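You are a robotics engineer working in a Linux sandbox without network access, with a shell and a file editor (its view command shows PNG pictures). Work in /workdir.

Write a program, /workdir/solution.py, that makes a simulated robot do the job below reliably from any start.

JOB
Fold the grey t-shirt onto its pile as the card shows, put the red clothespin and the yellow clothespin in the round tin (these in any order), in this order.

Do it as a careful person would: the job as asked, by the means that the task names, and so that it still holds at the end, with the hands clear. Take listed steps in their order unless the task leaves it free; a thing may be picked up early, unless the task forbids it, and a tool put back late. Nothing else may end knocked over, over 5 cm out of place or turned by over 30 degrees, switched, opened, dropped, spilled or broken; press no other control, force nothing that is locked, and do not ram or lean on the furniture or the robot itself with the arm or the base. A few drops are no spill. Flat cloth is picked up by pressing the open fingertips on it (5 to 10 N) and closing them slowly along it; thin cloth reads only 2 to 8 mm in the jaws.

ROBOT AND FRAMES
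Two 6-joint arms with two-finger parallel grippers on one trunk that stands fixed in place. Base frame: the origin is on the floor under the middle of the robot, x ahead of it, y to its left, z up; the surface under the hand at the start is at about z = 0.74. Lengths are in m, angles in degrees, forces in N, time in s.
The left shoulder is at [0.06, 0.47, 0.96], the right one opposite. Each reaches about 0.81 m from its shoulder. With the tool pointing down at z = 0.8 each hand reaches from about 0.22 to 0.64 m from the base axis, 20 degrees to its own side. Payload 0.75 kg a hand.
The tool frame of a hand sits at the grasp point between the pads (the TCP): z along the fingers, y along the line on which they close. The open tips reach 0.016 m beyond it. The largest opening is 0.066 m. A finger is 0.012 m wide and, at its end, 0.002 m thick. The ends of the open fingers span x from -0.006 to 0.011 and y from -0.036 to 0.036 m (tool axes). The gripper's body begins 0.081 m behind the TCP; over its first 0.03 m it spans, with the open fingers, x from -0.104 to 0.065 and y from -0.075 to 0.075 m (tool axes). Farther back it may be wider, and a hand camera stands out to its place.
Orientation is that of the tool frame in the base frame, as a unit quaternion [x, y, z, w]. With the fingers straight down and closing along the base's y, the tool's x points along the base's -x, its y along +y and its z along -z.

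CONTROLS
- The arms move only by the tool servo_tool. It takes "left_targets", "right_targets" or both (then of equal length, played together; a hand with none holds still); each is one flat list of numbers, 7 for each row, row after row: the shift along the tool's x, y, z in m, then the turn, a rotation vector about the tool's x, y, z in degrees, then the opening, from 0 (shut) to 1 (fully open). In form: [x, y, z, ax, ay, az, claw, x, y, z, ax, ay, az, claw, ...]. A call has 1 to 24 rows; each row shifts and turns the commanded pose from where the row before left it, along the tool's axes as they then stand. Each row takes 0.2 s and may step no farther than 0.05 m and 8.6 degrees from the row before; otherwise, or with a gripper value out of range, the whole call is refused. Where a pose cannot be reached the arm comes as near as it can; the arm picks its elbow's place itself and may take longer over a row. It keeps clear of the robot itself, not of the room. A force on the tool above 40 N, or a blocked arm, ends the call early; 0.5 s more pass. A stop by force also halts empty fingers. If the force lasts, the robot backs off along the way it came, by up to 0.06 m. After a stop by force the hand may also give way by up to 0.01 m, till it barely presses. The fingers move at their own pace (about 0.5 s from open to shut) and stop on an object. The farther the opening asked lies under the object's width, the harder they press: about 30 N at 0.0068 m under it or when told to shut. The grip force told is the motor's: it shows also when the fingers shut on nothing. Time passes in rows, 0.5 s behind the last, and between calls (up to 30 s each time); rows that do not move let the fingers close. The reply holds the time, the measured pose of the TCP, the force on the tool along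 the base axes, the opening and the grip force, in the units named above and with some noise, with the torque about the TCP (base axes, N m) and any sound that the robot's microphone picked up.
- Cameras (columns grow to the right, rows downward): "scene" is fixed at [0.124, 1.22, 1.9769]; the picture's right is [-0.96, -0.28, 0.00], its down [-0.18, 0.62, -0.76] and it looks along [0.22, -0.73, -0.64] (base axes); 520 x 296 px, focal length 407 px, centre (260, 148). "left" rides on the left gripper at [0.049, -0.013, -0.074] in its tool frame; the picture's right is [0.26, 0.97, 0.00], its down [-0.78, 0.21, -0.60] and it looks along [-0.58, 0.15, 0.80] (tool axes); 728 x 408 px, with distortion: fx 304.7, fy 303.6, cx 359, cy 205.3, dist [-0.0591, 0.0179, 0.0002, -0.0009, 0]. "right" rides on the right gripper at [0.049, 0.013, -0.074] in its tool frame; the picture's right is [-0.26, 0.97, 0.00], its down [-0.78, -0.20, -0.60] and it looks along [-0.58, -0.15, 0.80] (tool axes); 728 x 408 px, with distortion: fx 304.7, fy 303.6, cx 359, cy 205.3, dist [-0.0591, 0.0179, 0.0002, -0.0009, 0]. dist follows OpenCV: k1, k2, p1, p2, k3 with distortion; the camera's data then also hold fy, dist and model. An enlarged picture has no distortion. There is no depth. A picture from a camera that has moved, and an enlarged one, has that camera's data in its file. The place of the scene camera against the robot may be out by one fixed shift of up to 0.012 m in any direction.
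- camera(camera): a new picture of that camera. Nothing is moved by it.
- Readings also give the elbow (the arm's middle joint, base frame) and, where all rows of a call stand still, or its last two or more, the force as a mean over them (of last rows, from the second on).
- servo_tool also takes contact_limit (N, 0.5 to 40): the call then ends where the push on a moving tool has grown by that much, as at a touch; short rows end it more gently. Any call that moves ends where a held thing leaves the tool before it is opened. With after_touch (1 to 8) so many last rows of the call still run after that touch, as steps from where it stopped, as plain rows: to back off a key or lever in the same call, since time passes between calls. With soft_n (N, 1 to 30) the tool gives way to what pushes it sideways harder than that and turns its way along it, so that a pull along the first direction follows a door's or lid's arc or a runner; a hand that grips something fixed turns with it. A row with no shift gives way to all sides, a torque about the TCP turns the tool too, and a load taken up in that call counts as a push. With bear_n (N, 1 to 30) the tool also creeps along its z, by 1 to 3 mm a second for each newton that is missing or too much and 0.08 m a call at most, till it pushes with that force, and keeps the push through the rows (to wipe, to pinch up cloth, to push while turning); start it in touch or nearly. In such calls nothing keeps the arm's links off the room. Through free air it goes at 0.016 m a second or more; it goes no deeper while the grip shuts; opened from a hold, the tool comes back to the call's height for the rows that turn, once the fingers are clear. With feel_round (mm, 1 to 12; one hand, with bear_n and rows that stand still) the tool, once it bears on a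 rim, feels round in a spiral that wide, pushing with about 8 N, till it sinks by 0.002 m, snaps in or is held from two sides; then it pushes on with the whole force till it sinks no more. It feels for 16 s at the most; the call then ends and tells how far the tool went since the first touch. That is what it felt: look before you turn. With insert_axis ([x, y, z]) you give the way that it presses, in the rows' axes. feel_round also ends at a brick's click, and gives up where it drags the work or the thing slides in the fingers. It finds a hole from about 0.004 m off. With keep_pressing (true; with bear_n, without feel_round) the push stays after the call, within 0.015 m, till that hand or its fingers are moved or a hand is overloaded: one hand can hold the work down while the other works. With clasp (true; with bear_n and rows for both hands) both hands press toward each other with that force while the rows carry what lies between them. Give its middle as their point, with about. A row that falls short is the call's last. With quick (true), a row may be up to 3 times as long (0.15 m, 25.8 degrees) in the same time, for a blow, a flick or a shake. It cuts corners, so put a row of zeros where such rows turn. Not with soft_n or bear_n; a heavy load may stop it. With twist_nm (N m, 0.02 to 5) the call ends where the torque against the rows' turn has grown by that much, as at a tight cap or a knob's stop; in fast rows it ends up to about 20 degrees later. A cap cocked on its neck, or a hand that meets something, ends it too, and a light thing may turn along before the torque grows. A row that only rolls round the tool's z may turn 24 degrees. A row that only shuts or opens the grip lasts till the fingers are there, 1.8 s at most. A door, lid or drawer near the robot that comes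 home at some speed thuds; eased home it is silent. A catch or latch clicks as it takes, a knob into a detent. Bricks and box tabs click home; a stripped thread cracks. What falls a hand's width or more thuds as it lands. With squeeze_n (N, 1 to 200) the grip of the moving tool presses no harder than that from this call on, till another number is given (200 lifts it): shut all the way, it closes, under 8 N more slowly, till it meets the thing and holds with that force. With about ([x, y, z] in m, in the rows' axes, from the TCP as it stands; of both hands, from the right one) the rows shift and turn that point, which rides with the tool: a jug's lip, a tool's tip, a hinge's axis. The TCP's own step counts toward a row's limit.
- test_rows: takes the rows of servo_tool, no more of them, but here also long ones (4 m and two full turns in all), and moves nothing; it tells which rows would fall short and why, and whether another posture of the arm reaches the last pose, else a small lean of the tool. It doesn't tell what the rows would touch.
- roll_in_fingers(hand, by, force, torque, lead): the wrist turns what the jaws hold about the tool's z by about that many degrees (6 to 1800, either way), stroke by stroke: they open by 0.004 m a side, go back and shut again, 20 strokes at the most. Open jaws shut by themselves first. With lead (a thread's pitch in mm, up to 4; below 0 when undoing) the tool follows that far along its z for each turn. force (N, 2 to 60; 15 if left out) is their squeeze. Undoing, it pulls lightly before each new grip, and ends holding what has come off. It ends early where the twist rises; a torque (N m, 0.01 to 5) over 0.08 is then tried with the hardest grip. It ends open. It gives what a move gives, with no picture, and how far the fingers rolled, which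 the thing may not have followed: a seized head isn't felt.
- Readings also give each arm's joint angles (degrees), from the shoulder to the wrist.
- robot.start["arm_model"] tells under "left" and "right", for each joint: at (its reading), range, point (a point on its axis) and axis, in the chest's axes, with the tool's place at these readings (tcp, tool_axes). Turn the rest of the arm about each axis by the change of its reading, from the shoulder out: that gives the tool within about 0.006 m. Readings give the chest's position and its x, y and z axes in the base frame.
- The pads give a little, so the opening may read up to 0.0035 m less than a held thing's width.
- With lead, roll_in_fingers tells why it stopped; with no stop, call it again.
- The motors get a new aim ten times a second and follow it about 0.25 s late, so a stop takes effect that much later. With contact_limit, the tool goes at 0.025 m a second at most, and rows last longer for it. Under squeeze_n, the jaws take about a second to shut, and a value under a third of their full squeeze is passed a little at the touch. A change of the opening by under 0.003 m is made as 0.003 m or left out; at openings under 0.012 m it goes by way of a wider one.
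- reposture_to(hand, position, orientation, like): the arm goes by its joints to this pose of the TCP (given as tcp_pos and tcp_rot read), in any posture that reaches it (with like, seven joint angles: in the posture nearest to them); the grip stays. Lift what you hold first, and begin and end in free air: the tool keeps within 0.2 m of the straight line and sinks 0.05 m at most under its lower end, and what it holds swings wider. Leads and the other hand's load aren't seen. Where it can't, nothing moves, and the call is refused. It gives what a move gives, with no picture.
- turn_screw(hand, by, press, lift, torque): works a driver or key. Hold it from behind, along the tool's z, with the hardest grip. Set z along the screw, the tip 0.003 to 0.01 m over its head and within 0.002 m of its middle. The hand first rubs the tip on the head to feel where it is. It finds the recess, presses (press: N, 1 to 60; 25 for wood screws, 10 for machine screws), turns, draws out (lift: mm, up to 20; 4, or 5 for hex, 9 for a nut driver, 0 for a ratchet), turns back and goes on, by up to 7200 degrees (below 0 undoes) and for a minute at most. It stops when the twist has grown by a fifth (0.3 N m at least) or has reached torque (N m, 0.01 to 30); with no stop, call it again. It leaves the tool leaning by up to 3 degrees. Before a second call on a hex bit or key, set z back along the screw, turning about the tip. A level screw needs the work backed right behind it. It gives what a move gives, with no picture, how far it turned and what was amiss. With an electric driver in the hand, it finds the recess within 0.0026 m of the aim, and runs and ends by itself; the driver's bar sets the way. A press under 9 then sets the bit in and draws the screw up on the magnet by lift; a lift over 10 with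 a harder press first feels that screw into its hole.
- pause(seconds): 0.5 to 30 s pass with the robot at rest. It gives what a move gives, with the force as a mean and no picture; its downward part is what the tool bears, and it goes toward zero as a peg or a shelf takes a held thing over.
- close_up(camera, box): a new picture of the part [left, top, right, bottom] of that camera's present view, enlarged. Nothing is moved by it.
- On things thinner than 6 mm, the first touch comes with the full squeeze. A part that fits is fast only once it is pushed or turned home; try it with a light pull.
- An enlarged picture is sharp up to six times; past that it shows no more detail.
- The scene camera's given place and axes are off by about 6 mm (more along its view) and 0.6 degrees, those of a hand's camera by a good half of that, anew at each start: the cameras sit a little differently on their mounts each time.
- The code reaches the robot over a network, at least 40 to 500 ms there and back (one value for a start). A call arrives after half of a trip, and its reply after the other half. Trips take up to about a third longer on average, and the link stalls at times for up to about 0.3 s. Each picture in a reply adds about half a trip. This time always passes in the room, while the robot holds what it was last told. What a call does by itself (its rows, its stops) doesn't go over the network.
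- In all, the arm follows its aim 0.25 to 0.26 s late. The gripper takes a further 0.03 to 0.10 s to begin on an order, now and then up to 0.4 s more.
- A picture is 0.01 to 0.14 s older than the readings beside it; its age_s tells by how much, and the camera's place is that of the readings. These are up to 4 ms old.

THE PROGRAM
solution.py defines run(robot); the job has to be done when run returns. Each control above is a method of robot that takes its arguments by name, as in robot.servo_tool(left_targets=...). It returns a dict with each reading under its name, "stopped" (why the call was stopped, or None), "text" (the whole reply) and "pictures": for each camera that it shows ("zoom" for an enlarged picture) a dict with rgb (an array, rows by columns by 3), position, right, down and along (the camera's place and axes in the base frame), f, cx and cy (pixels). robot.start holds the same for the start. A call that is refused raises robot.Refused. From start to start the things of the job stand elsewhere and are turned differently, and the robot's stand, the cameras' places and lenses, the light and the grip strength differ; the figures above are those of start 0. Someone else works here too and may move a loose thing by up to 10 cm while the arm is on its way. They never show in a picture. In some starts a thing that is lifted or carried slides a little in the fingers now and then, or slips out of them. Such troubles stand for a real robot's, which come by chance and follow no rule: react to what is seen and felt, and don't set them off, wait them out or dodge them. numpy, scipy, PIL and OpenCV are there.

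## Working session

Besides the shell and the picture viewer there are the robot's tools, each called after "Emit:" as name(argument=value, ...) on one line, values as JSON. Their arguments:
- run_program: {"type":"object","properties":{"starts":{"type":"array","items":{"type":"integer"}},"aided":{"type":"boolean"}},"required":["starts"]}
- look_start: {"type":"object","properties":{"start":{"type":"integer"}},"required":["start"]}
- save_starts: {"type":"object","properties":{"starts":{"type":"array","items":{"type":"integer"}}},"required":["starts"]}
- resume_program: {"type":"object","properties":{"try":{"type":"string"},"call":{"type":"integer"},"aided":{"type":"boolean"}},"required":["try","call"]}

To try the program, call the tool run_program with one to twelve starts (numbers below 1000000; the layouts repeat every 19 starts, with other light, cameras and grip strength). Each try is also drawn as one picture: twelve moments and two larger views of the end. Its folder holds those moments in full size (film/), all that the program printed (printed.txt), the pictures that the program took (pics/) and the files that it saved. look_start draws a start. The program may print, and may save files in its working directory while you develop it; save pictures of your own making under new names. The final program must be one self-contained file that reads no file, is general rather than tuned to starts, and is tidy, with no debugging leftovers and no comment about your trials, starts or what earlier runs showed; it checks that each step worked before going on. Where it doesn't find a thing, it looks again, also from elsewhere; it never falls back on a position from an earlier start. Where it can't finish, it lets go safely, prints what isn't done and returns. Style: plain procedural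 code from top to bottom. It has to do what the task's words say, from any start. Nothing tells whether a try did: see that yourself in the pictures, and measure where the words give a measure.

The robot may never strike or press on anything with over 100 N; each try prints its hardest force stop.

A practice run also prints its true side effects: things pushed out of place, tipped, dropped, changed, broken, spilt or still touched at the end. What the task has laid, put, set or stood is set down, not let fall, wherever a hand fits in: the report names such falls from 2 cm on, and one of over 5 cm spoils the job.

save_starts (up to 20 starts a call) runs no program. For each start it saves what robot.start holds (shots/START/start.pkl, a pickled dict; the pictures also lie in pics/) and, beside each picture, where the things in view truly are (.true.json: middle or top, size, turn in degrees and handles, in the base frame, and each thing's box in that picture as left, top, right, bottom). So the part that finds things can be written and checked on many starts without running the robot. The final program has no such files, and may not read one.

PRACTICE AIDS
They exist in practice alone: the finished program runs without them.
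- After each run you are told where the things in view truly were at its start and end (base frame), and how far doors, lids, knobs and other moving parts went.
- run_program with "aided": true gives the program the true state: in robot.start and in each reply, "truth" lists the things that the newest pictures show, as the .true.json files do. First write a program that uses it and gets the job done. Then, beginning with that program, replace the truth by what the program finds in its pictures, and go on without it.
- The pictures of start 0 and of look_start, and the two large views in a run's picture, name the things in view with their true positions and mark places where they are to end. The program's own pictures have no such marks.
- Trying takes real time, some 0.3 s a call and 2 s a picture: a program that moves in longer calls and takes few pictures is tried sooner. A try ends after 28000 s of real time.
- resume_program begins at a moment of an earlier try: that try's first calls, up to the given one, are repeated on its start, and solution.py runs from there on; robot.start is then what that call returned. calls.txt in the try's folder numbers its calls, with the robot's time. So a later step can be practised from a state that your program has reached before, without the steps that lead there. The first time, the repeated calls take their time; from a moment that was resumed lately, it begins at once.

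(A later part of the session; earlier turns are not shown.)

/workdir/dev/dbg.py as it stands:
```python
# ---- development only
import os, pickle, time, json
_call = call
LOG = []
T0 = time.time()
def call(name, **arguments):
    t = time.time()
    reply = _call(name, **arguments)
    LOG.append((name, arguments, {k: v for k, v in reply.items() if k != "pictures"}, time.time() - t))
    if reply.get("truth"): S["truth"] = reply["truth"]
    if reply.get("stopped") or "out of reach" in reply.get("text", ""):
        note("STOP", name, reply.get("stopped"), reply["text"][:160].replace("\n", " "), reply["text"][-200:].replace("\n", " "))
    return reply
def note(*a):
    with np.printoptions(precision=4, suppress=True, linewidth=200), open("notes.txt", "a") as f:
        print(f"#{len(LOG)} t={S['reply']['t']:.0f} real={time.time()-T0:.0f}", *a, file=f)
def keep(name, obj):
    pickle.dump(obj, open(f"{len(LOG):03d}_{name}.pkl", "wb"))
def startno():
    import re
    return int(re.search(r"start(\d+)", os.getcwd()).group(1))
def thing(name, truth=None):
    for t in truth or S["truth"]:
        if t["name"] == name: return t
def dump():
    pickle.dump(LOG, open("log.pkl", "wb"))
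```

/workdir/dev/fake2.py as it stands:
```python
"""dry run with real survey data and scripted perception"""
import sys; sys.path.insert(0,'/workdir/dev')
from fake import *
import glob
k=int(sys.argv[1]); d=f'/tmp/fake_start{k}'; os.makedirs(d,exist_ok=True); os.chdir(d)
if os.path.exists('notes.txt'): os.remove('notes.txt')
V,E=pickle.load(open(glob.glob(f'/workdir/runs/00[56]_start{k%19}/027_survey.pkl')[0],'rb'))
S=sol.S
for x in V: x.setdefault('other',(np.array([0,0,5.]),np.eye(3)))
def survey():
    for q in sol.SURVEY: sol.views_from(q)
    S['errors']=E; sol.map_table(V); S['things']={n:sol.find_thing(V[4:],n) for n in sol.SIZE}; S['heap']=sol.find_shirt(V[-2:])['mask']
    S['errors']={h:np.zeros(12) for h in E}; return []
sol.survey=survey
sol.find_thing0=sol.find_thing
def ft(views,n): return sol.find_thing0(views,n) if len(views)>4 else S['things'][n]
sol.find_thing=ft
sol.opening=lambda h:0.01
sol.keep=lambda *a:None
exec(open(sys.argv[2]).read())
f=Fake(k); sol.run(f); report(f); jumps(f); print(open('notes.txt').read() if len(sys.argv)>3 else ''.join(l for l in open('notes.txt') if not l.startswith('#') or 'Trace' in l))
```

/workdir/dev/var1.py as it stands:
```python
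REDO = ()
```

```bash
cd /workdir; cat src/c_things.py
```

```text
# ---------------------------------------------------------------- the tin and the clothespins

WORK_AREA = np.array([(0.1, -0.31), (0.6, -0.31), (0.72, -0.22), (0.72, 0.16), (0.58, 0.26), (0.1, 0.29)])


def opening(hand):
    return S["reply"][hand + "_opening"]


def height(hand):
    return fingertips(*where(hand))[2] - TABLE


def span(hand, xy):
    """Level distance from a shoulder."""
    return np.linalg.norm(np.asarray(xy)[..., :2] - SHOULDER[hand][:2], axis=-1)


def tips_at(xy, above, R, grip=None):
    """Waypoint with the fingertips so far above a place on the table."""
    return tcp_for(at(xy, TABLE + above), R), R, grip


def rise(hands, above):
    """Take the hands straight up till the fingertips are at least so high."""
    low = {h: (S["aim"][h][0] + (above - height(h)) * UP, None, None) for h in hands if height(h) < above - 0.02}
    if low:
        move(low)


def stand_back(hand):
    """Bring a hand out of the other one's way."""
    if SIDE[hand] * S["aim"][hand][0][1] < 0.36 or height(hand) < 0.12:
        rise([hand], 0.15)
        move({hand: (vec(0.3, 0.42 * SIDE[hand], 1.05), tool(90), 1.0)})


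def obstacles(*ignored):
    blocked = ~S["table"] | S["tall"] | S["pile"]["mask"] | S["heap"]
    for name, (middle, _) in S["things"].items():
        if name not in ignored:
            blocked |= spot_of(middle, SIZE[name])
    return blocked


def look_for(name, hand):
    """Find a thing afresh: from close by, else from above, else from all round."""
    stand_back(other(hand))
    found = find_thing(look_at(hand, S["things"][name][0], 0.36), name)
    for postures in ([OVERVIEW], SURVEY[2:8]):
        if found is None:
            found = find_thing([view for q in postures for view in views_from(q)], name)
    if found is not None:
        S["things"][name] = found
    return found is not None


def plan_carry(name, goal, steepest=44, askew=12):
    """Hand, place of the grip against the thing's middle, and the tool's axes at both ends; or None.

    The tin is taken by its wall and keeps its heading; a clothespin is taken across its middle.
    """
    start, turn = S["things"][name]
    if name in PINS:
        grips = [(turn + side + off, 0) for side in (90, -90) for off in (0, -askew, askew)]
        swings, above = sorted(range(-180, 180, 15), key=abs), 0.0
    else:
        grips = [(closing, side) for closing in range(0, 360, 12) for side in (1, -1)]
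        swings, above = [0], 0.025
    for tilt, lean in itertools.product((0, 8, 14), sorted(range(-28, steepest + 1, 4), key=abs)):
        plans = []
        for hand, (closing, side) in itertools.product(HANDS, grips):
            R = tipped(tool(closing, lean, closing - 90), tilt, 180)
            offset = side * (TIN_RADIUS - 0.002) * toward(closing)
            first = tips_at(start + offset, above, R)[:2]
            if max(span(hand, start), span(hand, goal)) > 0.75 or not (reaches(hand, *first) and clears_stand(*first)):
                continue
            for swing in swings:
                last = tips_at(goal + offset, above, spin(2, swing) @ R)[:2]
                if reaches(hand, *last) and clears_stand(*last):
                    rolls = joints_for(hand, *first)[5], joints_for(hand, *last)[5]
                    skew = abs(wrap(closing - turn - 90, 180)) if name in PINS else 0
                    cost = max(np.abs(rolls)) + abs(rolls[0] - rolls[1]) + 8 * skew + 200 * span(hand, goal)
                    plans.append((cost, hand, offset, R, last[1]))
                    break
        if plans:
            return min(plans, key=lambda plan: plan[0])[1:]
    return None


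def lower_to(hand, xy, above, R, grip, rows=()):
    """Bring the fingertips down to a height over a place, making up for the arm's lag."""
    move({hand: tips_at(xy, above + 0.035, R)}, {hand: tips_at(xy, above + 0.02, R), "step": 0.015})
    p = tips_at(xy, above, R)[0] + np.clip(lag(hand), -0.012, 0.012)
    return move({hand: (p, R, None), "step": 0.01}, {"rows": 1}, {hand: (None, None, grip)}, *rows)


def carry(name, goal, plan, drop=0.0, over=0.02):
    """Take a thing to a place, so far over the table, and set it down. Returns False if it got lost."""
    hand, offset, first, last = plan
    start = S["things"][name][0]
    above = 0.003 if name in PINS else TIN_RIM - TABLE - 0.022
    move({hand: tips_at(start + offset, 0.13, first, 0.7 if name in PINS else 0.6)})
    held = lower_to(hand, start + offset, above, first, 0.0) and (name not in PINS or opening(hand) > 0.006)
    if held:
        held = move({hand: tips_at(start + offset, above + over, first), "step": 0.02},
                    {hand: tips_at(goal + offset, above + over, last), "step": 0.03})
        held = held and (name not in PINS or opening(hand) > 0.006)
    if held:
        if over > 0.04:
            move({hand: tips_at(goal + offset + lag(hand)[:2], above + drop + 0.03, last), "step": 0.02})
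        p = tips_at(goal + offset, above + drop - 0.003, last)[0] + np.clip(lag(hand), -0.01, 0.01)
        move({hand: (p, last, None), "step": 0.01}, {"rows": 2})
        S["things"][name] = goal, S["things"][name][1] + heading(last[:2, 1]) - heading(first[:2, 1])
    p = S["aim"][hand][0]
    move({hand: (None, None, 0.38)}, {hand: (p + 0.07 * UP, None, None), "step": 0.025}, {hand: (p + 0.14 * UP, None, 0.6)})
    return held


def way_to(name, goal, blocked):
    """The next place to take a thing to: the goal itself, or a corner or change of hands on the way."""
    start = S["things"][name][0]
    room = clearance(blocked)
    need = min(SIZE[name] + 0.015, value_at(room, start), value_at(room, goal)) - 0.003
    open_places = (room > SIZE[name] + 0.01) & (GRID[..., 0] > 0.28) & ~spot_of(start, 0.08)
    stops = np.vstack([goal, GRID[::10, ::10][open_places[::10, ::10]]])
    shares = np.linspace(0, 1, 25)[:, None, None]
    detour = np.arange(len(stops)) > 0
    cost = 0.1 * detour
    for end in (start, goal):
        tight = np.maximum(need - value_at(room, end + shares * (stops - end)).min(0), 0)
        stretch = np.min([np.maximum(span(h, stops), span(h, end)) + 0.1 * np.maximum(span(h, stops) - 0.6, 0) * detour
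                          for h in HANDS], axis=0)
        cost = cost + np.linalg.norm(stops - end, axis=1) + (50 if name == "tin" else 0.5) * tight
        cost = cost + 2 * np.maximum(stretch - 0.6, 0) * np.where(detour, 1.5, 1) + 50 * np.maximum(stretch - 0.715, 0)
    return stops[np.argmin(cost)]


def plan_leg_of(name, stop):
    """The place nearest to a stop that a thing can be carried to, and the plan; at a pinch it is taken askew."""
    start = S["things"][name][0]
    for askew in (12, 28, 44) if name in PINS else (0,):
        for end in np.linspace(stop, start, int(length(stop - start) / 0.015) + 3)[:-2]:
            plan = plan_carry(name, end, askew=askew)
            if plan is not None:
                return end, plan
    return stop, None


def nearer_hand(*places):
    return min(HANDS, key=lambda h: max(span(h, xy) for xy in places))


def bring(name, goal, near_enough=0.025):
    """Move a thing over the table to a place, leg by leg, looking at it before and after each."""
    hand = nearer_hand(S["things"][name][0], goal)
    for _ in range(6):
        if not look_for(name, hand):
            return False
        start = S["things"][name][0]
        if length(goal - start) < near_enough:
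            return True
        blocked = obstacles(name)
        stop, plan = plan_leg_of(name, way_to(name, goal, blocked))
        if plan is None:
            return False
        hand = plan[0]
        stand_back(other(hand))
        line = start + np.linspace(0, 1, 25)[:, None] * (stop - start)
        free = name == "tin" or value_at(clearance(blocked & S["table"]), line).min() > 0.04
        carry(name, stop, plan, over=0.02 if free else 0.11)
    return False


def parking_place(name, taken, *ignored):
    """A place for a thing that is well clear of the area that the shirt needs."""
    start, size = S["things"][name][0], SIZE[name]
    places = GRID[::5, ::5][np.all(GRID[::5, ::5] > (0.28, -0.81), axis=2)]
    aside = value_at(clearance(taken), places) - size
    room = value_at(clearance(obstacles(name, *ignored) & S["table"]), places) - size
    edge = value_at(clearance(~S["table"]), places) - size
    stretch = np.min([span(h, places) for h in HANDS], axis=0)
    direct = np.min([np.maximum(span(h, places), span(h, start)) for h in HANDS], axis=0) < 0.715
    score = (np.minimum(aside, 0.05) + 0.25 * np.minimum(aside, 0.1) + 2 * np.minimum(room, 0.03)
             + 4 * np.minimum(edge, 0.01) + 0.02 * direct + 0.015 * (places[:, 1] > 0.1)
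             - 0.04 * np.linalg.norm(places - start, axis=1)
             - 0.3 * np.maximum(stretch - 0.62, 0) - 9 * np.maximum(stretch - 0.71, 0) - (stretch < 0.22))
    return places[np.argmax(score)]


def clear_work_area():
    """Put the clothespins and the tin aside, so that the shirt can be spread."""
    taken = patch(WORK_AREA + (0, S["spot"][1])) | S["pile"]["mask"] | S["tall"]
    home = S["tin home"] = S["things"]["tin"][0]
    place = parking_place("tin", taken, *PINS)
    corner = way_to("tin", place, obstacles("tin", *PINS))
    lane = cv2.polylines(np.zeros(taken.shape, np.uint8), [cell_of([home, corner, place])], False, 1) > 0
    for pin in sorted(PINS, key=lambda pin: -S["things"][pin][0][1]):
        bring(pin, parking_place(pin, taken | grown(lane, TIN_RADIUS - 0.02) | spot_of(place, TIN_RADIUS), "tin"))
    if look_for("tin", nearer_hand(home)):
        S["tin home"] = S["things"]["tin"][0]
        bring("tin", place, 0.02)


def is_in_tin(pin):
    """Look down into the tin for a clothespin."""
    middle = S["things"]["tin"][0]
    hand = nearer_hand(middle)
    stand_back(other(hand))
    c = chart(look_at(hand, middle, 0.36)[0], TIN_RIM)
    return area(c[pin] & c["seen"] & spot_of(middle, TIN_RADIUS)) > 0.0001


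def put_in_tin(pin, onto):
    """Set a clothespin down in the tin, on a floor so high; it changes hands on the way if need be."""
    for _ in range(5):
        if not look_for(pin, nearer_hand(S["things"][pin][0])):
            return is_in_tin(pin)
        plan = plan_carry(pin, S["things"]["tin"][0], steepest=28)
        if plan is None:
            bring(pin, handover_place(pin))
            continue
        if not look_for("tin", plan[0]) or not look_for(pin, plan[0]):
            continue
        plan = plan_carry(pin, S["things"]["tin"][0], steepest=28)
        if plan and carry(pin, S["things"]["tin"][0], plan, drop=onto, over=0.1) and is_in_tin(pin):
            return True
    return False


def handover_place(pin):
    """A free place for a clothespin from which the hand nearer to the tin can take it upright."""
    hand, start = nearer_hand(S["things"]["tin"][0]), S["things"][pin][0]
    places = GRID[::5, ::5][GRID[::5, ::5, 0] > 0.29]
    room = value_at(clearance(obstacles(pin)), places)
    cost = np.maximum(span(hand, places), span(nearer_hand(start), places)) + 5 * np.maximum(0.08 - room, 0)
    return places[np.argmin(cost + (np.linalg.norm(places - start, axis=1) < 0.04))]
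```

```bash
cd /workdir && ls && wc -l src/*.py && cat dev/build.sh && dev/build.sh src/[a-g]_*.py dev/dbg.py dev/wrap.py dev/var1.py && timeout 500 python dev/fake2.py 22 /workdir/dev/fk3.py v 2>&1 | tail -30
```

```text
__pycache__
dev
old
pics
runs
shots
solution.py
src
start0
v
  360 src/a_core.py
  315 src/b_see.py
  237 src/c_things.py
  136 src/d_cloth.py
  238 src/e_shirt.py
  302 src/f_pile.py
   24 src/g_run.py
 1612 total
#!/bin/bash
# build.sh parts... -> solution.py
cd /workdir; : > solution.py; for f in "$@"; do cat $f >> solution.py; printf '\n\n' >> solution.py; done; python3 -m py_compile solution.py
#233 t=461 real=7 pile {'centre': [0.562, -0.346, 0.766], 'corners': [[0.529, -0.476, 0.77], [0.682, -0.347, 0.743], [0.594, -0.2, 0.748], [0.433, -0.341, 0.745]], 'top_z': 0.82, 'own_corners': [[0.503, -0.352, 0.746], [0.542, -0.315, 0.742], [0.562, -0.381, 0.741], [0.604, -0.206, 0.747]], 'lies_open': 0.2, 'neck': [0.612, -0.321, 0.742]}
#233 t=461 real=7 faults level 0.022 True [('print', 1.58), ('short -0.045 -0.126', 1.4), ('bump', 1.37), ('short -0.104 -0.055', 1.13)]
#233 t=461 real=7 stroke [0.0422 0.07   0.0188 0.     0.011  1.     0.011  1.    ]
#242 t=475 real=7 pile {'centre': [0.562, -0.346, 0.766], 'corners': [[0.529, -0.476, 0.77], [0.682, -0.347, 0.743], [0.594, -0.2, 0.748], [0.433, -0.341, 0.745]], 'top_z': 0.82, 'own_corners': [[0.503, -0.352, 0.746], [0.542, -0.315, 0.742], [0.562, -0.381, 0.741], [0.604, -0.206, 0.747]], 'lies_open': 0.2, 'neck': [0.612, -0.321, 0.742]}
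#242 t=475 real=7 faults level 0.024 True [('short -0.045 -0.126', 1.2), ('bump', 0.74), ('aside -0.07', 0.7), ('print', 0.65)]
#242 t=475 real=7 stroke [ 0.075 -0.061  0.025 -0.025  0.024  0.     0.024  0.   ]
#250 t=487 real=7 pile {'centre': [0.562, -0.346, 0.766], 'corners': [[0.529, -0.476, 0.77], [0.682, -0.347, 0.743], [0.594, -0.2, 0.748], [0.433, -0.341, 0.745]], 'top_z': 0.82, 'own_corners': [[0.503, -0.352, 0.746], [0.542, -0.315, 0.742], [0.562, -0.381, 0.741], [0.604, -0.206, 0.747]], 'lies_open': 0.2, 'neck': [0.612, -0.321, 0.742]}
#250 t=487 real=7 faults level 0.022 True [('short -0.104 0.05', 1.7), ('short 0.045 -0.126', 1.5), ('short -0.045 -0.126', 1.0), ('along', 0.78)]
#250 t=487 real=7 stroke [-0.04   0.05  -0.034  0.     0.006  2.5    0.006  2.5  ]
#259 t=500 real=7 pile {'centre': [0.562, -0.346, 0.766], 'corners': [[0.529, -0.476, 0.77], [0.682, -0.347, 0.743], [0.594, -0.2, 0.748], [0.433, -0.341, 0.745]], 'top_z': 0.82, 'own_corners': [[0.503, -0.352, 0.746], [0.542, -0.315, 0.742], [0.562, -0.381, 0.741], [0.604, -0.206, 0.747]], 'lies_open': 0.2, 'neck': [0.612, -0.321, 0.742]}
#259 t=500 real=7 faults level 0.030 True [('short -0.045 -0.126', 3.6), ('short -0.104 -0.055', 3.35), ('aside -0.07', 3.27), ('short 0.045 -0.126', 2.43)]
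#259 t=500 real=7 worst 3.6000000000000045
#259 t=500 real=7 > take_off_pile
#261 t=508 real=7 pinch (0.85, 6.0, 0.044000000000000004) real 0 [('right', array([ 0.4547, -0.599 ]), 24, 'lean', 0, 'op', 0.008, 0.1, 'tips', array([ 0.4547, -0.599 ,  0.814 ]))]
#262 t=511 real=7 < take_off_pile True
#267 t=525 real=7 Traceback (most recent call last):
  File "/workdir/solution.py", line 1759, in run
    _run(robot)
    ~~~~^^^^^^^
  File "/workdir/solution.py", line 1610, in run
    if not fold_shirt():
           ~~~~~~~~~~^^
  File "/workdir/solution.py", line 1687, in g
    r = f(*a, **k)
  File "/workdir/solution.py", line 1573, in fold_shirt
    shirt = see_shirt(*HANDS, thick=S["folds"] == 3)
  File "<string>", line 14, in see_shirt
IndexError: list index out of range
```

```bash
cd /workdir && cat src/a_core.py
```

```text
import itertools
import re

import cv2
import numpy as np
from scipy.spatial import cKDTree
from scipy.spatial.transform import Rotation

HANDS = ("left", "right")
SIDE = {"left": 1, "right": -1}
SHOULDER = {"left": np.array([0.06, 0.47, 0.96]), "right": np.array([0.06, -0.47, 0.96])}
TABLE = 0.74
UP = np.array([0.0, 0.0, 1.0])

# What is known during one run: the robot, its last reply, the aims of the hands, the map.
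S = {}


# ---------------------------------------------------------------- small geometry

def vec(*values):
    return np.array(values, float)


def at(xy, z):
    return vec(xy[0], xy[1], z)


def length(v):
    return float(np.linalg.norm(v))


def unit(v):
    return np.asarray(v, float) / max(length(v), 1e-9)


def heading(v):
    return float(np.degrees(np.arctan2(v[1], v[0])))


def toward(degrees):
    return vec(np.cos(np.radians(degrees)), np.sin(np.radians(degrees)))


def across(v):
    return vec(-v[1], v[0])


def wrap(degrees, period=360):
    return (degrees + period / 2) % period - period / 2


def spin(axis, degrees):
    """Rotation about the x, y or z axis (0, 1, 2)."""
    c, s = np.cos(np.radians(degrees)), np.sin(np.radians(degrees))
    j, k = (axis + 1) % 3, (axis + 2) % 3
    R = np.eye(3)
    R[j, j], R[j, k], R[k, j], R[k, k] = c, -s, s, c
    return R


def tipped(R, degrees, azimuth):
    """R with a downward tool leaned so that its fingers point more toward the azimuth."""
    return spin(2, azimuth) @ spin(1, -degrees) @ spin(2, -azimuth) @ R


def tool(closing, lean=0.0, azimuth=0.0):
    """Tool pointing down, closing along the given heading, then leaned toward the azimuth."""
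    return tipped(spin(2, closing - 90) @ np.diag([-1.0, 1.0, -1.0]), lean, azimuth)


def turn_between(R1, R2):
    return Rotation.from_matrix(R1.T @ R2).as_rotvec(degrees=True)


# ---------------------------------------------------------------- the arms

UPPER_ARM, FOREARM, HAND = vec(0.06, 0.0, 0.3), 0.3, 0.2
FLANGE = np.array([[0.0, 0.0, 1.0], [0.0, 1.0, 0.0], [-1.0, 0.0, 0.0]])
MIRROR = vec(-1, 1, 1, -1, 1, -1)
LOWEST_JOINTS = vec(-150, -85, 25, -110, 8, -170)
HIGHEST_JOINTS = vec(150, 68.5, 165, 110, 123, 170)


def chain(hand, q):
    """Elbow, wrist, TCP and tool axes for waist, shoulder, elbow, roll, pitch and roll angles."""
    R = spin(2, q[0])
    elbow = SHOULDER[hand] + R @ spin(1, q[1]) @ UPPER_ARM
    R = R @ spin(1, q[1] + q[2] - 90)
    wrist = elbow + FOREARM * R[:, 0]
    R = R @ spin(0, q[3]) @ spin(1, q[4])
    return elbow, wrist, wrist + HAND * R[:, 0], R @ spin(0, q[5]) @ FLANGE


def pose_of(hand, q):
    return chain(hand, q)[2:]


def joints_for(hand, p, R):
    """Joint angles of the elbow-up posture for a pose, or None beyond the arm's length."""
    w = p - HAND * R[:, 2] - SHOULDER[hand]
    d, a, b = length(w), length(UPPER_ARM), FOREARM
    if not 0.02 < d < a + b - 1e-4:
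        return None
    crank = np.arctan2(UPPER_ARM[0], UPPER_ARM[2])
    shoulder = np.arctan2(length(w[:2]), w[2]) - np.arccos((a * a + d * d - b * b) / (2 * a * d)) - crank
    elbow = np.pi - np.arccos((a * a + b * b - d * d) / (2 * a * b)) + crank
    M = (spin(2, heading(w)) @ spin(1, np.degrees(shoulder + elbow) - 90)).T @ R @ FLANGE.T
    return np.degrees([np.arctan2(w[1], w[0]), shoulder, elbow, np.arctan2(M[1, 0], -M[2, 0]),
                       np.arccos(np.clip(M[0, 0], -1, 1)), np.arctan2(M[0, 1], M[0, 2])])


def read_joints(hand, reply):
    q = np.delete(reply[hand + "_joint angles"], 2)
    return q * MIRROR if hand == "left" else q


def reaches(hand, p, R):
    q = joints_for(hand, p, R)
    if q is None:
        return False
    q = q - S["errors"][hand][:6]
    return bool(np.all(q >= LOWEST_JOINTS) and np.all(q <= HIGHEST_JOINTS))


def clears_stand(p, R):
    """Whether the gripper's body stays off the robot's own stand."""
    x, _, z = p - 0.11 * R[:, 2]
    return p[0] > 0.21 and x > 0.255 - 0.65 * (z - 0.87)


def other(hand):
    return HANDS[hand == "left"]


def bearing(hand, p):
    return heading(np.asarray(p[:2]) - SHOULDER[hand][:2])


def within_reach(hand, p, R):
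    """The pose itself, or else with the least outward lean, or else drawn in toward the shoulder."""
    inward = unit(SHOULDER[hand] + 0.1 * UP - p)
    for short in np.arange(0, 0.3, 0.004):
        for lean in range(0, 100, 1 if short == 0 else 3):
            pose = p + short * inward, tipped(R, lean, bearing(hand, p))
            if pose[0][2] + (0.07 if pose[1][2, 2] > -0.62 else 1) < TABLE + 0.14:
                break
            if reaches(hand, *pose):
                return pose
    return None


def where(hand):
    """The true pose of the TCP: the readings, corrected by the calibration."""
    reply = S["reply"]
    read = np.array(reply[hand + "_tcp_pos"]), Rotation.from_quat(reply[hand + "_tcp_rot"]).as_matrix()
    q = read_joints(hand, reply)
    (p0, R0), (p1, R1) = pose_of(hand, q), pose_of(hand, q + S["errors"][hand][:6])
    return read[0] + p1 - p0, R1 @ R0.T @ read[1]


def fingertips(p, R):
    return p + R @ vec(0.0025, 0, 0.016)


def tcp_for(tips, R):
    return tips - R @ vec(0.0025, 0, 0.016)


def call(name, **arguments):
    reply = getattr(S["robot"], name)(**arguments)
    if "left_tcp_pos" in reply:
        S["reply"] = reply
    return reply


def take_stock(hand):
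    """Go on from where the hand is measured to be."""
    reply = S["reply"]
    S["sent"][hand] = np.array(reply[hand + "_tcp_pos"]), Rotation.from_quat(reply[hand + "_tcp_rot"]).as_matrix()
    S["aim"][hand] = (*where(hand), S["aim"][hand][2])


def turning(hand, start, end, count):
    """The tool's axes between two poses: a small turn is made directly, a large one as the joints go."""
    q0, q1 = joints_for(hand, *start[:2]), joints_for(hand, *end[:2])
    turn, shares = turn_between(start[1], end[1]), np.linspace(0, 1, count + 1)
    if q0 is None or q1 is None or (length(turn) < 45 and np.abs(q1 - q0).max() < 150):
        return start[1] @ Rotation.from_rotvec(np.outer(shares, turn), degrees=True).as_matrix()
    return [pose_of(hand, q0 + f * (q1 - q0))[1] for f in shares]


def plan_leg(hand, start, end, count):
    """Poses along a straight line."""
    poses = []
    for f, R in zip(np.arange(1, count + 1) / count, turning(hand, start, end, count)[1:]):
        pose = within_reach(hand, start[0] + f * (end[0] - start[0]), R) or (poses[-1] if poses else start)[:2]
        poses.append((*pose, start[2] + f * (end[2] - start[2])))
    return poses


def as_sent(hand, pose):
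    q = joints_for(hand, *pose[:2])
    return pose[:2] if q is None else pose_of(hand, q - S["errors"][hand][:6])


def move(*way, tries=3):
    """Move through waypoints {hand: (position, axes, opening)}; None keeps a value.

    A waypoint may also give "rows" (at least so many) or "step" (m per row at most).
    Returns False if the robot ended the move early. High over the table, where the joints' friction
    can pass for a push and the arm may be stretched, the move is taken up again after such a stop.
    """
    hands = [h for h in HANDS if any(h in w for w in way)]
    if not hands:
        return True
    aim, sent = dict(S["aim"]), dict(S["sent"])
    rows = []
    for n, w in enumerate(way):
        ends, count = {}, w.get("rows", 1)
        for h in hands:
            p, R, grip = [old if new is None else new for old, new in zip(aim[h], w.get(h, (None,) * 3))]
            ends[h] = (*(within_reach(h, p, R) or aim[h][:2]), grip)
            axes = turning(h, aim[h], ends[h], 6)
            count = max(count, length(ends[h][0] - aim[h][0]) / w.get("step", 0.046),
                        6 * max(length(turn_between(a, b)) for a, b in zip(axes, axes[1:])) / 8.2)
        for poses in zip(*[plan_leg(h, aim[h], ends[h], int(np.ceil(count - 1e-6))) for h in hands]):
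            goal = {h: as_sent(h, pose) for h, pose in zip(hands, poses)}
            shift = {h: goal[h][0] - sent[h][0] for h in hands}
            turn = {h: turn_between(sent[h][1], goal[h][1]) for h in hands}
            parts = int(max(max(length(shift[h]) / 0.0495, length(turn[h]) / 8.55) for h in hands)) + 1
            for _ in range(parts):
                row = {"waypoint": n}
                for h, pose in zip(hands, poses):
                    p, R = sent[h]
                    sent[h] = p + shift[h] / parts, R @ Rotation.from_rotvec(turn[h] / parts, degrees=True).as_matrix()
                    row[h] = [*(R.T @ shift[h] / parts), *(turn[h] / parts), np.clip(pose[2], 0, 1)], sent[h], pose
                rows.append(row)
        aim.update(ends)
    for batch in np.array_split(rows, -(-len(rows) // 24)):
        targets = {h + "_targets": [float(v) for row in batch for v in row[h][0]] for h in hands}
        reply = call("servo_tool", **targets)
        for h in hands:
            _, S["sent"][h], S["aim"][h] = batch[-1][h]
        if reply["stopped"] or "out of reach" in reply["text"]:
            for h in hands:
                take_stock(h)
            halt = re.search(r"row (\d+).*(force|stretched|at its end)", reply["stopped"] or reply["text"])
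            if halt and tries > 1 and all(S["aim"][h][0][2] > TABLE + 0.2 for h in hands):
                return move(*way[batch[min(int(halt[1]), len(batch)) - 1]["waypoint"]:], tries=tries - 1)
            return False
    return True


def lag(hand):
    """How far the hand has come to rest short of its aim."""
    return S["aim"][hand][0] - where(hand)[0]


def posture(hand, q, grip=1.0):
    """Waypoint for joint angles that are given for the left arm."""
    return (*pose_of(hand, vec(*q) * (1 if hand == "left" else MIRROR)), grip)


# ---------------------------------------------------------------- cameras

# The open fingers in a picture of the left hand's camera; the right one sees them mirrored.
FINGERS = ([(0, 85), (290, 80), (292, 140), (157, 408), (0, 408)],
           [(425, 175), (450, 130), (660, 226), (728, 236), (728, 408), (460, 408)])
# Likely size of each error: six joint offsets (degrees), the camera's turn (degrees) and shift (m).
ERROR_SIZE = vec(1.5, 1.0, 1.0, 3, 3, 3, 0.3, 0.3, 0.3, 0.0025, 0.0025, 0.0025)


def photograph(hand):
    picture = call("camera", camera=hand)["pictures"][hand]
    clear = np.zeros(picture["rgb"].shape[:2], np.uint8)
    clear[3:-3, 3:-3] = 1
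    cv2.fillPoly(clear, [np.array(finger) for finger in FINGERS], 0)
    return {"hand": hand, "picture": picture, "joints": read_joints(hand, S["reply"]),
            "clear": clear if hand == "left" else clear[:, ::-1].copy(), "other": where(other(hand))}


def camera_pose(view, errors):
    """True place and axes (as columns: right, down, along) of the camera that took a view."""
    picture, hand, q = view["picture"], view["hand"], view["joints"]
    (p0, R0), (p1, R1) = pose_of(hand, q), pose_of(hand, q + errors[:6])
    axes = R1 @ R0.T @ np.array([picture["right"], picture["down"], picture["along"]]).T
    axes = axes @ spin(0, errors[6]) @ spin(1, errors[7]) @ spin(2, errors[8])
    return p1 + R1 @ R0.T @ (np.array(picture["position"]) - p0) + axes @ errors[9:12], axes


def pixels_of(view, points):
    """Where points of the base frame show in a view, and the camera's place."""
    picture = view["picture"]
    place, axes = camera_pose(view, S["errors"][view["hand"]])
    d = (points - place) @ axes
    x, y = np.moveaxis(d[..., :2] / np.maximum(d[..., 2:], 1e-3), -1, 0)
    r2 = np.minimum(x * x + y * y, 3.0)
    k1, k2, p1, p2, k3 = picture["dist"]
    gain = 1 + r2 * (k1 + r2 * (k2 + r2 * k3))
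    u = picture["cx"] + picture["f"] * (x * gain + 2 * p1 * x * y + p2 * (r2 + 2 * x * x))
    v = picture["cy"] + picture["fy"] * (y * gain + 2 * p2 * x * y + p1 * (r2 + 2 * y * y))
    return np.where((r2 < 3.0)[..., None], np.stack([u, v], -1) - 0.5, -1e4).astype(np.float32), place


def features(view):
    """Rays (in the camera's axes) and descriptors of the distinctive spots of a view."""
    picture = view["picture"]
    grey = cv2.cvtColor(picture["rgb"], cv2.COLOR_RGB2GRAY)
    spots, marks = cv2.SIFT_create(1200, contrastThreshold=0.015).detectAndCompute(grey, view["clear"])
    if len(spots) < 3:
        return np.zeros((3, 3)), np.zeros((3, 128), np.float32)
    K = np.array([[picture["f"], 0, picture["cx"]], [0, picture["fy"], picture["cy"]], [0, 0, 1]])
    flat = cv2.undistortPoints(np.array([[s.pt] for s in spots]) + 0.25, K, vec(*picture["dist"]))[:, 0]
    rays = np.c_[flat, np.ones(len(flat))]
    return rays / np.linalg.norm(rays, axis=1)[:, None], np.sqrt(marks / marks.sum(1, keepdims=True))


def calibrate(views):
    """Find the joint and camera errors for which the rays to the same spots meet. Returns how many do."""
    found = [features(view) for view in views]
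    pairs = []
    for i, j in itertools.combinations(range(len(views)), 2):
        alike = found[i][1] @ found[j][1].T
        best = alike.argmax(1)
        second, first = np.sqrt(np.maximum(2 - 2 * np.sort(alike, 1)[:, -2:], 0)).T
        for n in np.flatnonzero((first < 0.75 * second) & (alike.argmax(0)[best] == np.arange(len(best)))):
            pairs.append([i, j, *found[i][0][n], *found[j][0][best[n]]])
    if len(pairs) < 50:
        return 0
    pairs = np.array(pairs)
    i, j = pairs[:, :2].astype(int).T

    def misses(x):
        errors = dict(zip(HANDS, x.reshape(2, -1) * ERROR_SIZE))
        places, axes = map(np.array, zip(*[camera_pose(view, errors[view["hand"]]) for view in views]))
        a, b = np.einsum("nij,nj->ni", axes[i], pairs[:, 2:5]), np.einsum("nij,nj->ni", axes[j], pairs[:, 5:8])
        base = places[j] - places[i]
        spread = (np.cross(a, base) ** 2).sum(1) + (np.cross(b, base) ** 2).sum(1)
        return views[0]["picture"]["f"] * (np.cross(a, b) * base).sum(1) / np.sqrt(spread + 1e-12)

    x = np.zeros(2 * len(ERROR_SIZE))
    for scale in (25, 20, 15, 12, 8, 6, 4, 3, 2, 1.5, 1, 1, 0.8, 0.8, 0.8):
        miss = misses(x)
        slope = np.array([misses(x + 1e-4 * e) - miss for e in np.eye(len(x))]).T / 1e-4
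        weight = 1 / (scale * (1 + (miss / scale) ** 2)) ** 2
        x -= np.linalg.solve(slope.T @ (slope * weight[:, None]) + np.eye(len(x)), slope.T @ (weight * miss) + x)
    S["errors"] = dict(zip(HANDS, x.reshape(2, -1) * ERROR_SIZE))
    for hand in HANDS:
        q = joints_for(hand, *S["sent"][hand])
        S["aim"][hand] = (*pose_of(hand, q + S["errors"][hand][:6]), S["aim"][hand][2])
    return int(np.sum(np.abs(misses(x)) < 1.5))


def begin(robot):
    S.clear()
    S.update(robot=robot, reply=robot.start, sent={}, closing={}, axes={}, aim={h: (None, None, 1.0) for h in HANDS},
             errors={h: np.zeros(len(ERROR_SIZE)) for h in HANDS})
    for hand in HANDS:
        take_stock(hand)
```

```bash
cd /workdir && cat src/b_see.py
```

```text
# ---------------------------------------------------------------- looking at the table

# Postures of the left arm (the right one mirrors them) for the first look round.
SURVEY = [(-42, 27, 73, 0, 82, 0), (-40, 15, 85, 10, 70, 40), (-40, -1, 66, 24, 112, 39),
          (-36, -24, 74, -24, 112, -29), (-30, 0, 100, -35, 75, -60), (-15, 6, 43, -55, 107, -100),
          (20, -22, 60, -25, 110, -90), (0, -17, 31, 0, 98, -160), (-32, 1, 33, -9, 90, -160),
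          (-28, -4, 42, -48, 112, -101)]
OVERVIEW = SURVEY[-1]
ASIDE = (10, *OVERVIEW[1:])
TIN_RADIUS, TIN_RIM = 0.055, TABLE + 0.05
PINS = ("red", "yellow")
SIZE = {"tin": TIN_RADIUS, "red": 0.037, "yellow": 0.037}
GRIPPER = np.array([*itertools.product((-0.11, 0.08), (-0.08, 0.08), (-0.07, -0.2)), (0, 0, 0.016)])
# Charts are top views: rows run along x, columns along y.
CELL = 0.002
CORNER = vec(0.1, -0.9)
GRID = np.stack(np.meshgrid(np.arange(0.1, 0.9, CELL), np.arange(-0.9, 0.64, CELL), indexing="ij"), -1)


def cell_of(xy):
    """Column and row of points, as OpenCV wants them."""
    return np.round((np.asarray(xy)[..., :2] - CORNER) / CELL).astype(np.int32)[..., ::-1]


def disc(radius):
    size = 2 * int(round(radius / CELL)) + 1
    return cv2.getStructuringElement(cv2.MORPH_ELLIPSE, (size, size))


def grown(mask, margin):
    """The mask widened by a margin, or narrowed by a negative one."""
    change = cv2.dilate if margin > 0 else cv2.erode
    return change(mask.astype(np.uint8), disc(abs(margin))) > 0


def blobs(mask):
    """The connected parts of a mask, largest first."""
    count, labels, stats, _ = cv2.connectedComponentsWithStats(mask.astype(np.uint8))
    return [labels == n for n in sorted(range(1, count), key=lambda n: -stats[n, 4])[:12]]


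def area(mask):
    return mask.sum() * CELL * CELL


def filled(mask):
    outlines, _ = cv2.findContours(mask.astype(np.uint8), cv2.RETR_EXTERNAL, cv2.CHAIN_APPROX_NONE)
    return cv2.drawContours(np.zeros(mask.shape, np.uint8), outlines, -1, 1, -1) > 0


def outline(mask):
    outlines, _ = cv2.findContours(mask.astype(np.uint8), cv2.RETR_EXTERNAL, cv2.CHAIN_APPROX_NONE)
    return CORNER + CELL * max(outlines, key=len)[:, 0, ::-1]


def patch(corners):
    return cv2.fillPoly(np.zeros(GRID.shape[:2], np.uint8), [cell_of(corners)], 1) > 0


def spot_of(xy, radius):
    return np.linalg.norm(GRID - xy, axis=2) < radius


def clearance(mask):
    """For each spot, how far it is from the mask."""
    return CELL * cv2.distanceTransform((~mask).astype(np.uint8), cv2.DIST_L2, 5)


def value_at(image, xy):
    column, row = np.moveaxis(cell_of(xy), -1, 0)
    return image[row.clip(0, image.shape[0] - 1), column.clip(0, image.shape[1] - 1)]


def hidden_by_hand(view, place, z):
    """The part of the level z that the other hand hides from a camera above it."""
    p, R = view["other"]
    corners = p + GRIPPER @ R.T
    if corners[:, 2].max() > place[2] - 0.1:
        return np.zeros(GRID.shape[:2], bool)
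    shadow = place + (corners - place) * (place[2] - z) / (place[2] - corners[:, 2:])
    return patch(cv2.convexHull(shadow[:, :2].astype(np.float32))[:, 0])


def tones(rgb, wood):
    """Colours as they compare with the wood's."""
    red, green, blue = np.moveaxis(np.log(rgb / wood), -1, 0)
    return {"light": green, "warm": red - blue, "red": (red - green > 0.45) & (red > -1.4),
            "yellow": (green - blue > 0.42) & (red - green < 0.17) & (green > -1.0)}


def chart(view, z):
    """A view laid onto the level z: its colours against the wood's, what it covers, how steeply."""
    points = np.dstack([GRID, np.full(GRID.shape[:2], z)])
    pixels, place = pixels_of(view, points)
    rgb = cv2.GaussianBlur(view["picture"]["rgb"].astype(np.float32), (0, 0), 0.6) + 3
    rgb = cv2.remap(rgb, pixels, None, cv2.INTER_LINEAR, borderValue=(3, 3, 3))
    seen = (cv2.remap(view["clear"], pixels, None, cv2.INTER_NEAREST) > 0) & ~hidden_by_hand(view, place, z)
    slant = np.linalg.norm(GRID - place[:2], axis=2) / (place[2] - z)
    if "wood" not in view:
        warm = seen & (rgb[..., 0] > 1.3 * rgb[..., 2]) & (rgb[..., 0] > 90) & S.get("table", GRID[..., 0] > 0.25)
        view["wood"] = np.median(rgb[warm], axis=0) if warm.sum() > 500 else vec(180, 150, 106)
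    return {"seen": seen & (slant < 2.2), "slant": slant, "rgb": rgb, **tones(rgb, view["wood"])}


def merged(charts):
    """Each spot as the steepest view of it shows it."""
    best = np.argmin([np.where(c["seen"], c["slant"], 9) for c in charts], axis=0)
    rows, columns = np.indices(best.shape)
    return {key: np.array([c[key] for c in charts])[best, rows, columns] for key in charts[0]}


def is_wood(c, darkest=-1.0):
    return c["seen"] & (c["warm"] > -0.27) & (c["light"] > darkest) & ~c["yellow"] & ~c["red"]


def views_from(q, hands=HANDS):
    move({h: posture(h, q) for h in hands}, {"rows": 2})
    return [photograph(h) for h in hands]


def look(hands=HANDS):
    return views_from(OVERVIEW, hands)


def watching(hand, xy, distance):
    """Waypoint from which the hand's camera sees a place on the table as steeply as it can."""
    azimuth = bearing(hand, xy)
    for lean in range(-10, 70, 4):
        R = tool(azimuth + 90, lean, azimuth)
        p = at(xy, TABLE) - R @ (distance * vec(-0.34, 0, 0.94) + vec(0.049, 0, -0.074))
        if reaches(hand, p, R):
            break
    return p, R, 1.0


def look_at(hand, xy, distance):
    move({hand: watching(hand, xy, distance)}, {"rows": 2})
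    return [photograph(hand)]


def wood_share(views, z, darkest=-1.0):
    """For each spot of the level z, the share of the views in which it shows wood (-1 if unseen)."""
    charts = [chart(view, z) for view in views]
    seen = np.sum([c["seen"] for c in charts], axis=0)
    return np.where(seen > 0, np.sum([is_wood(c, darkest) for c in charts], axis=0) / np.maximum(seen, 1), -1)


def find_pin(views, colour):
    """Middle and heading of a clothespin that lies on the table, from the steepest view of it."""
    found, free = [], grown(S["table"], 0.02) & ~grown(S["pile"]["mask"], 0.016)
    for view in views:
        c = chart(view, TABLE + 0.007)
        for blob in blobs(grown(grown(c[colour] & c["seen"] & free, 0.004), -0.004)):
            points = GRID[blob]
            if len(points) < 50:
                break
            along = np.linalg.svd(points - points.mean(0), full_matrices=False)[2]
            low, high = (points @ along.T).min(0), (points @ along.T).max(0)
            ring = grown(blob, 0.016) & ~grown(blob, 0.008)
            if 0.055 < high[0] - low[0] < 0.09 and high[1] - low[1] < 0.035 and c["seen"][ring].all() \
                    and is_wood(c)[ring].mean() > 0.5:
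                found.append((c["slant"][blob].mean(), (low + high) / 2 @ along, heading(along[0])))
    return min(found, key=lambda f: f[0])[1:] if found else None


def find_tin(views):
    """Middle of the tin: at the height of its rim it is a disc of metal with wood all round."""
    share = wood_share(views, TIN_RIM, darkest=-0.55)
    metal, wood = (share >= 0) & (share < 0.4), np.where(share < 0, 0.5, share > 0.4)
    steps = np.arange(-36, 37) * CELL
    radius = np.hypot(*np.meshgrid(steps, steps))

    def mean_over(image, inner, outer):
        ring = ((radius >= inner) & (radius <= outer)).astype(np.float32)
        return cv2.filter2D(image.astype(np.float32), -1, ring / ring.sum())

    score = (mean_over(metal, 0, 0.04) + mean_over(metal, 0.04, TIN_RADIUS - 0.002)
             + mean_over(wood, TIN_RADIUS + 0.002, 0.07)) * (S["table"] & ~S["tall"] & ~S["pile"]["mask"])
    return GRID[score > score.max() - 0.01].mean(0) if score.max() > 2.62 else None


def find_thing(views, name):
    """Middle and heading of the tin or a clothespin, or None."""
    if name in PINS:
        return find_pin(views, name)
    middle = find_tin(views)
    return None if middle is None else (middle, 0.0)


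def find_pile(views):
    """Footprint of the pile and the way its collars point; the print lies at the end away from them."""
    share = wood_share(views, TABLE + 0.03)
    c = merged([chart(view, TABLE + 0.035) for view in views])
    solid = (((share >= 0) & (share < 0.35) & (c["light"] < -0.2)) | grown(c["yellow"], 0.004)) & S["table"]
    solid = filled(grown(grown(solid, 0.004), -0.004))
    best = None
    for core in blobs(grown(solid, -0.04)):
        blob = grown(core, 0.056) & solid
        _, size, angle = cv2.minAreaRect(GRID[blob].astype(np.float32))
        mark = blob & c["yellow"]
        square = area(blob) / (size[0] * size[1])
        if 0.03 < area(blob) < 0.08 and area(mark) > 0.002 and (best is None or square > best[0]):
            middle = GRID[blob].mean(0)
            rough = heading(middle - GRID[mark].mean(0))
            best = square, {"mask": blob, "middle": middle, "collar": toward(rough + wrap(angle - rough, 90))}
    return best[1] if best and best[0] > 0.8 else None


def map_table(views):
    """Note the table's edges and what stands on it for good. Returns False if the pile isn't found."""
    share = wood_share(views, TABLE)
    top = blobs(grown(share > 0.85, -0.012))[0]
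    x, y = GRID[..., 0], GRID[..., 1]
    S["near"] = np.percentile(np.where(top, x, 9).min(0)[top.any(0)], 30) - 0.012
    S["left"] = np.percentile(np.where(top, y, -9).max(1)[top.any(1)], 60) + 0.012
    S["right"] = np.percentile(np.where(top, y, 9).min(1)[top.any(1)], 25) - 0.012
    S["table"] = (x > S["near"]) & (y < S["left"]) & (y > S["right"])
    S["pile"] = find_pile(views)
    if S["pile"] is None:
        return False
    c = merged([chart(view, TABLE) for view in views])
    solid = S["table"] & (share >= 0) & (share < 0.3) & ~c["yellow"] & ~c["red"]
    white = grown(grown(solid & (c["light"] > -0.15), 0.008), -0.02)
    S["tall"] = np.any([grown(blob, 0.02) for blob in blobs(white) if GRID[blob][:, 0].max() > 0.7] + [x > 9], axis=0)
    # The shirt is laid out with the middle of its near edge here and its collar to the left.
    S["spot"] = vec(max(0.285, S["near"] + 0.027), min(0.06, S["left"] - 0.275))
    return True


def find_shirt(views, z=TABLE + 0.004):
    """Mask of the shirt that is being worked on, and of its print; None if it isn't seen."""
    c = merged([chart(view, z) for view in views])
    free = S["table"] & ~S["tall"] & ~grown(S["pile"]["mask"], 0.012)
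    for name, (middle, _) in S["things"].items():
        free &= ~spot_of(middle, SIZE[name] + 0.012)
    cloth = c["seen"] & free & (((c["warm"] < -0.27) & (c["light"] < 0.1)) | c["yellow"])
    parts = blobs(grown(grown(filled(grown(grown(cloth, 0.004), -0.004)), -0.006), 0.006))
    if not parts or area(parts[0]) < 0.008:
        return None
    return {"mask": parts[0], "print": grown(parts[0], -0.006) & c["yellow"], "chart": c}


def see_shirt(*hands, thick=False):
    """Look at the shirt with these hands' cameras."""
    for _ in range(3):
        if move({h: posture(h, OVERVIEW) for h in hands}, {"rows": 1}):
            break
        rise(hands, 0.25)
    return find_shirt([photograph(h) for h in hands], TABLE + (0.016 if thick else 0.004))


# The outline of a flat t-shirt: so far to the right of its middle line, so far up from its hem.
SLEEVE_TIP, HEM_CORNER = (0.272, 0.36), (0.173, 0.0)
TOP_EDGE = [(0.0, 0.457), (0.035, 0.462), (0.057, 0.475), (0.16, 0.431), SLEEVE_TIP, (0.212, 0.27)]
HALF = np.array([*TOP_EDGE, (0.174, 0.282), HEM_CORNER])
PATTERN = np.vstack([HALF, HALF[:0:-1] * (-1, 1)])


def on_pattern(fit, points):
    """Where points of the pattern lie on the table."""
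    return fit["hem"] + np.asarray(points) @ np.array([-across(fit["up"]), fit["up"]])


def fit_pattern(shirt, collars, beyond):
    """Match the pattern to the part of the shirt beyond an x, with its collar toward one of the headings.

    Gives the middle of the hem, the way up to the collar, and the mean gap between the outlines.
    """
    valid = shirt["chart"]["seen"] & (GRID[..., 0] > beyond) & (GRID[..., 1] < S["left"] - 0.01)
    weight = (valid * (2 * shirt["mask"] - 1)).astype(np.float32)[::2, 200::2]
    fits = []
    for collar in collars:
        up = toward(collar)
        corners = on_pattern({"hem": -0.23 * up, "up": up}, PATTERN)[:, ::-1] / (2 * CELL) + 75
        stencil = cv2.fillPoly(np.zeros((151, 151), np.uint8), [np.round(8 * corners).astype(np.int32)], 1, shift=3)
        score = cv2.filter2D(weight, -1, stencil.astype(np.float32), borderType=cv2.BORDER_CONSTANT)
        _, best, _, (column, row) = cv2.minMaxLoc(score)
        fits.append((best, collar, GRID[::2, 200::2][row, column] - 0.23 * up))
    best, collar, hem = max(fits, key=lambda fit: fit[0])
    edge = CELL * max(value_at(valid, outline(shirt["mask"])).sum(), 1)
    return {"hem": hem, "up": toward(collar), "gap": (np.sum(weight > 0) - best) * (2 * CELL) ** 2 / edge}


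def fit_part(shirt, fit, corners):
    """Refine a match for the part of the pattern's outline that runs through these corners."""
    points = np.vstack([np.linspace(a, b, int(length(vec(*b) - a) / 0.005)) for a, b in zip(corners, corners[1:])])
    edge, fit = cKDTree(outline(shirt["mask"])), dict(fit)
    for _ in range(80):
        placed = on_pattern(fit, points)
        placed = placed[placed[:, 1] <= max(S["left"] - 0.012, np.percentile(placed[:, 1], 20))]
        misses, nearest = edge.query(placed)
        weight = 1 / (0.004 + misses)
        a, b = (np.average(p, 0, weight) for p in (placed, edge.data[nearest]))
        H = (weight[:, None] * (placed - a)).T @ (edge.data[nearest] - b)
        R = spin(2, heading((H[0, 0] + H[1, 1], H[0, 1] - H[1, 0])))[:2, :2]
        fit.update(hem=b + R @ (fit["hem"] - a), up=R @ fit["up"], gap=np.percentile(misses, 90))
    return fit


def survey():
    """Look all round, calibrate arms and cameras, and find everything. Returns what is missing."""
    views = []
    for postures in (SURVEY, SURVEY[-2::-1]):
        views += [view for q in postures for view in views_from(q)]
        calibrate(views[-2 * len(SURVEY):])
        missing = ["pile"]
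        if map_table(views):
            found = {name: find_thing(views[4:], name) for name in SIZE}
            S["things"] = {name: place for name, place in found.items() if place is not None}
            heap = find_shirt(views[-4:])
            S["heap"] = heap and heap["mask"]
            missing = [name for name in SIZE if found[name] is None] + ["shirt"] * (heap is None)
        if not missing:
            break
    return missing
```

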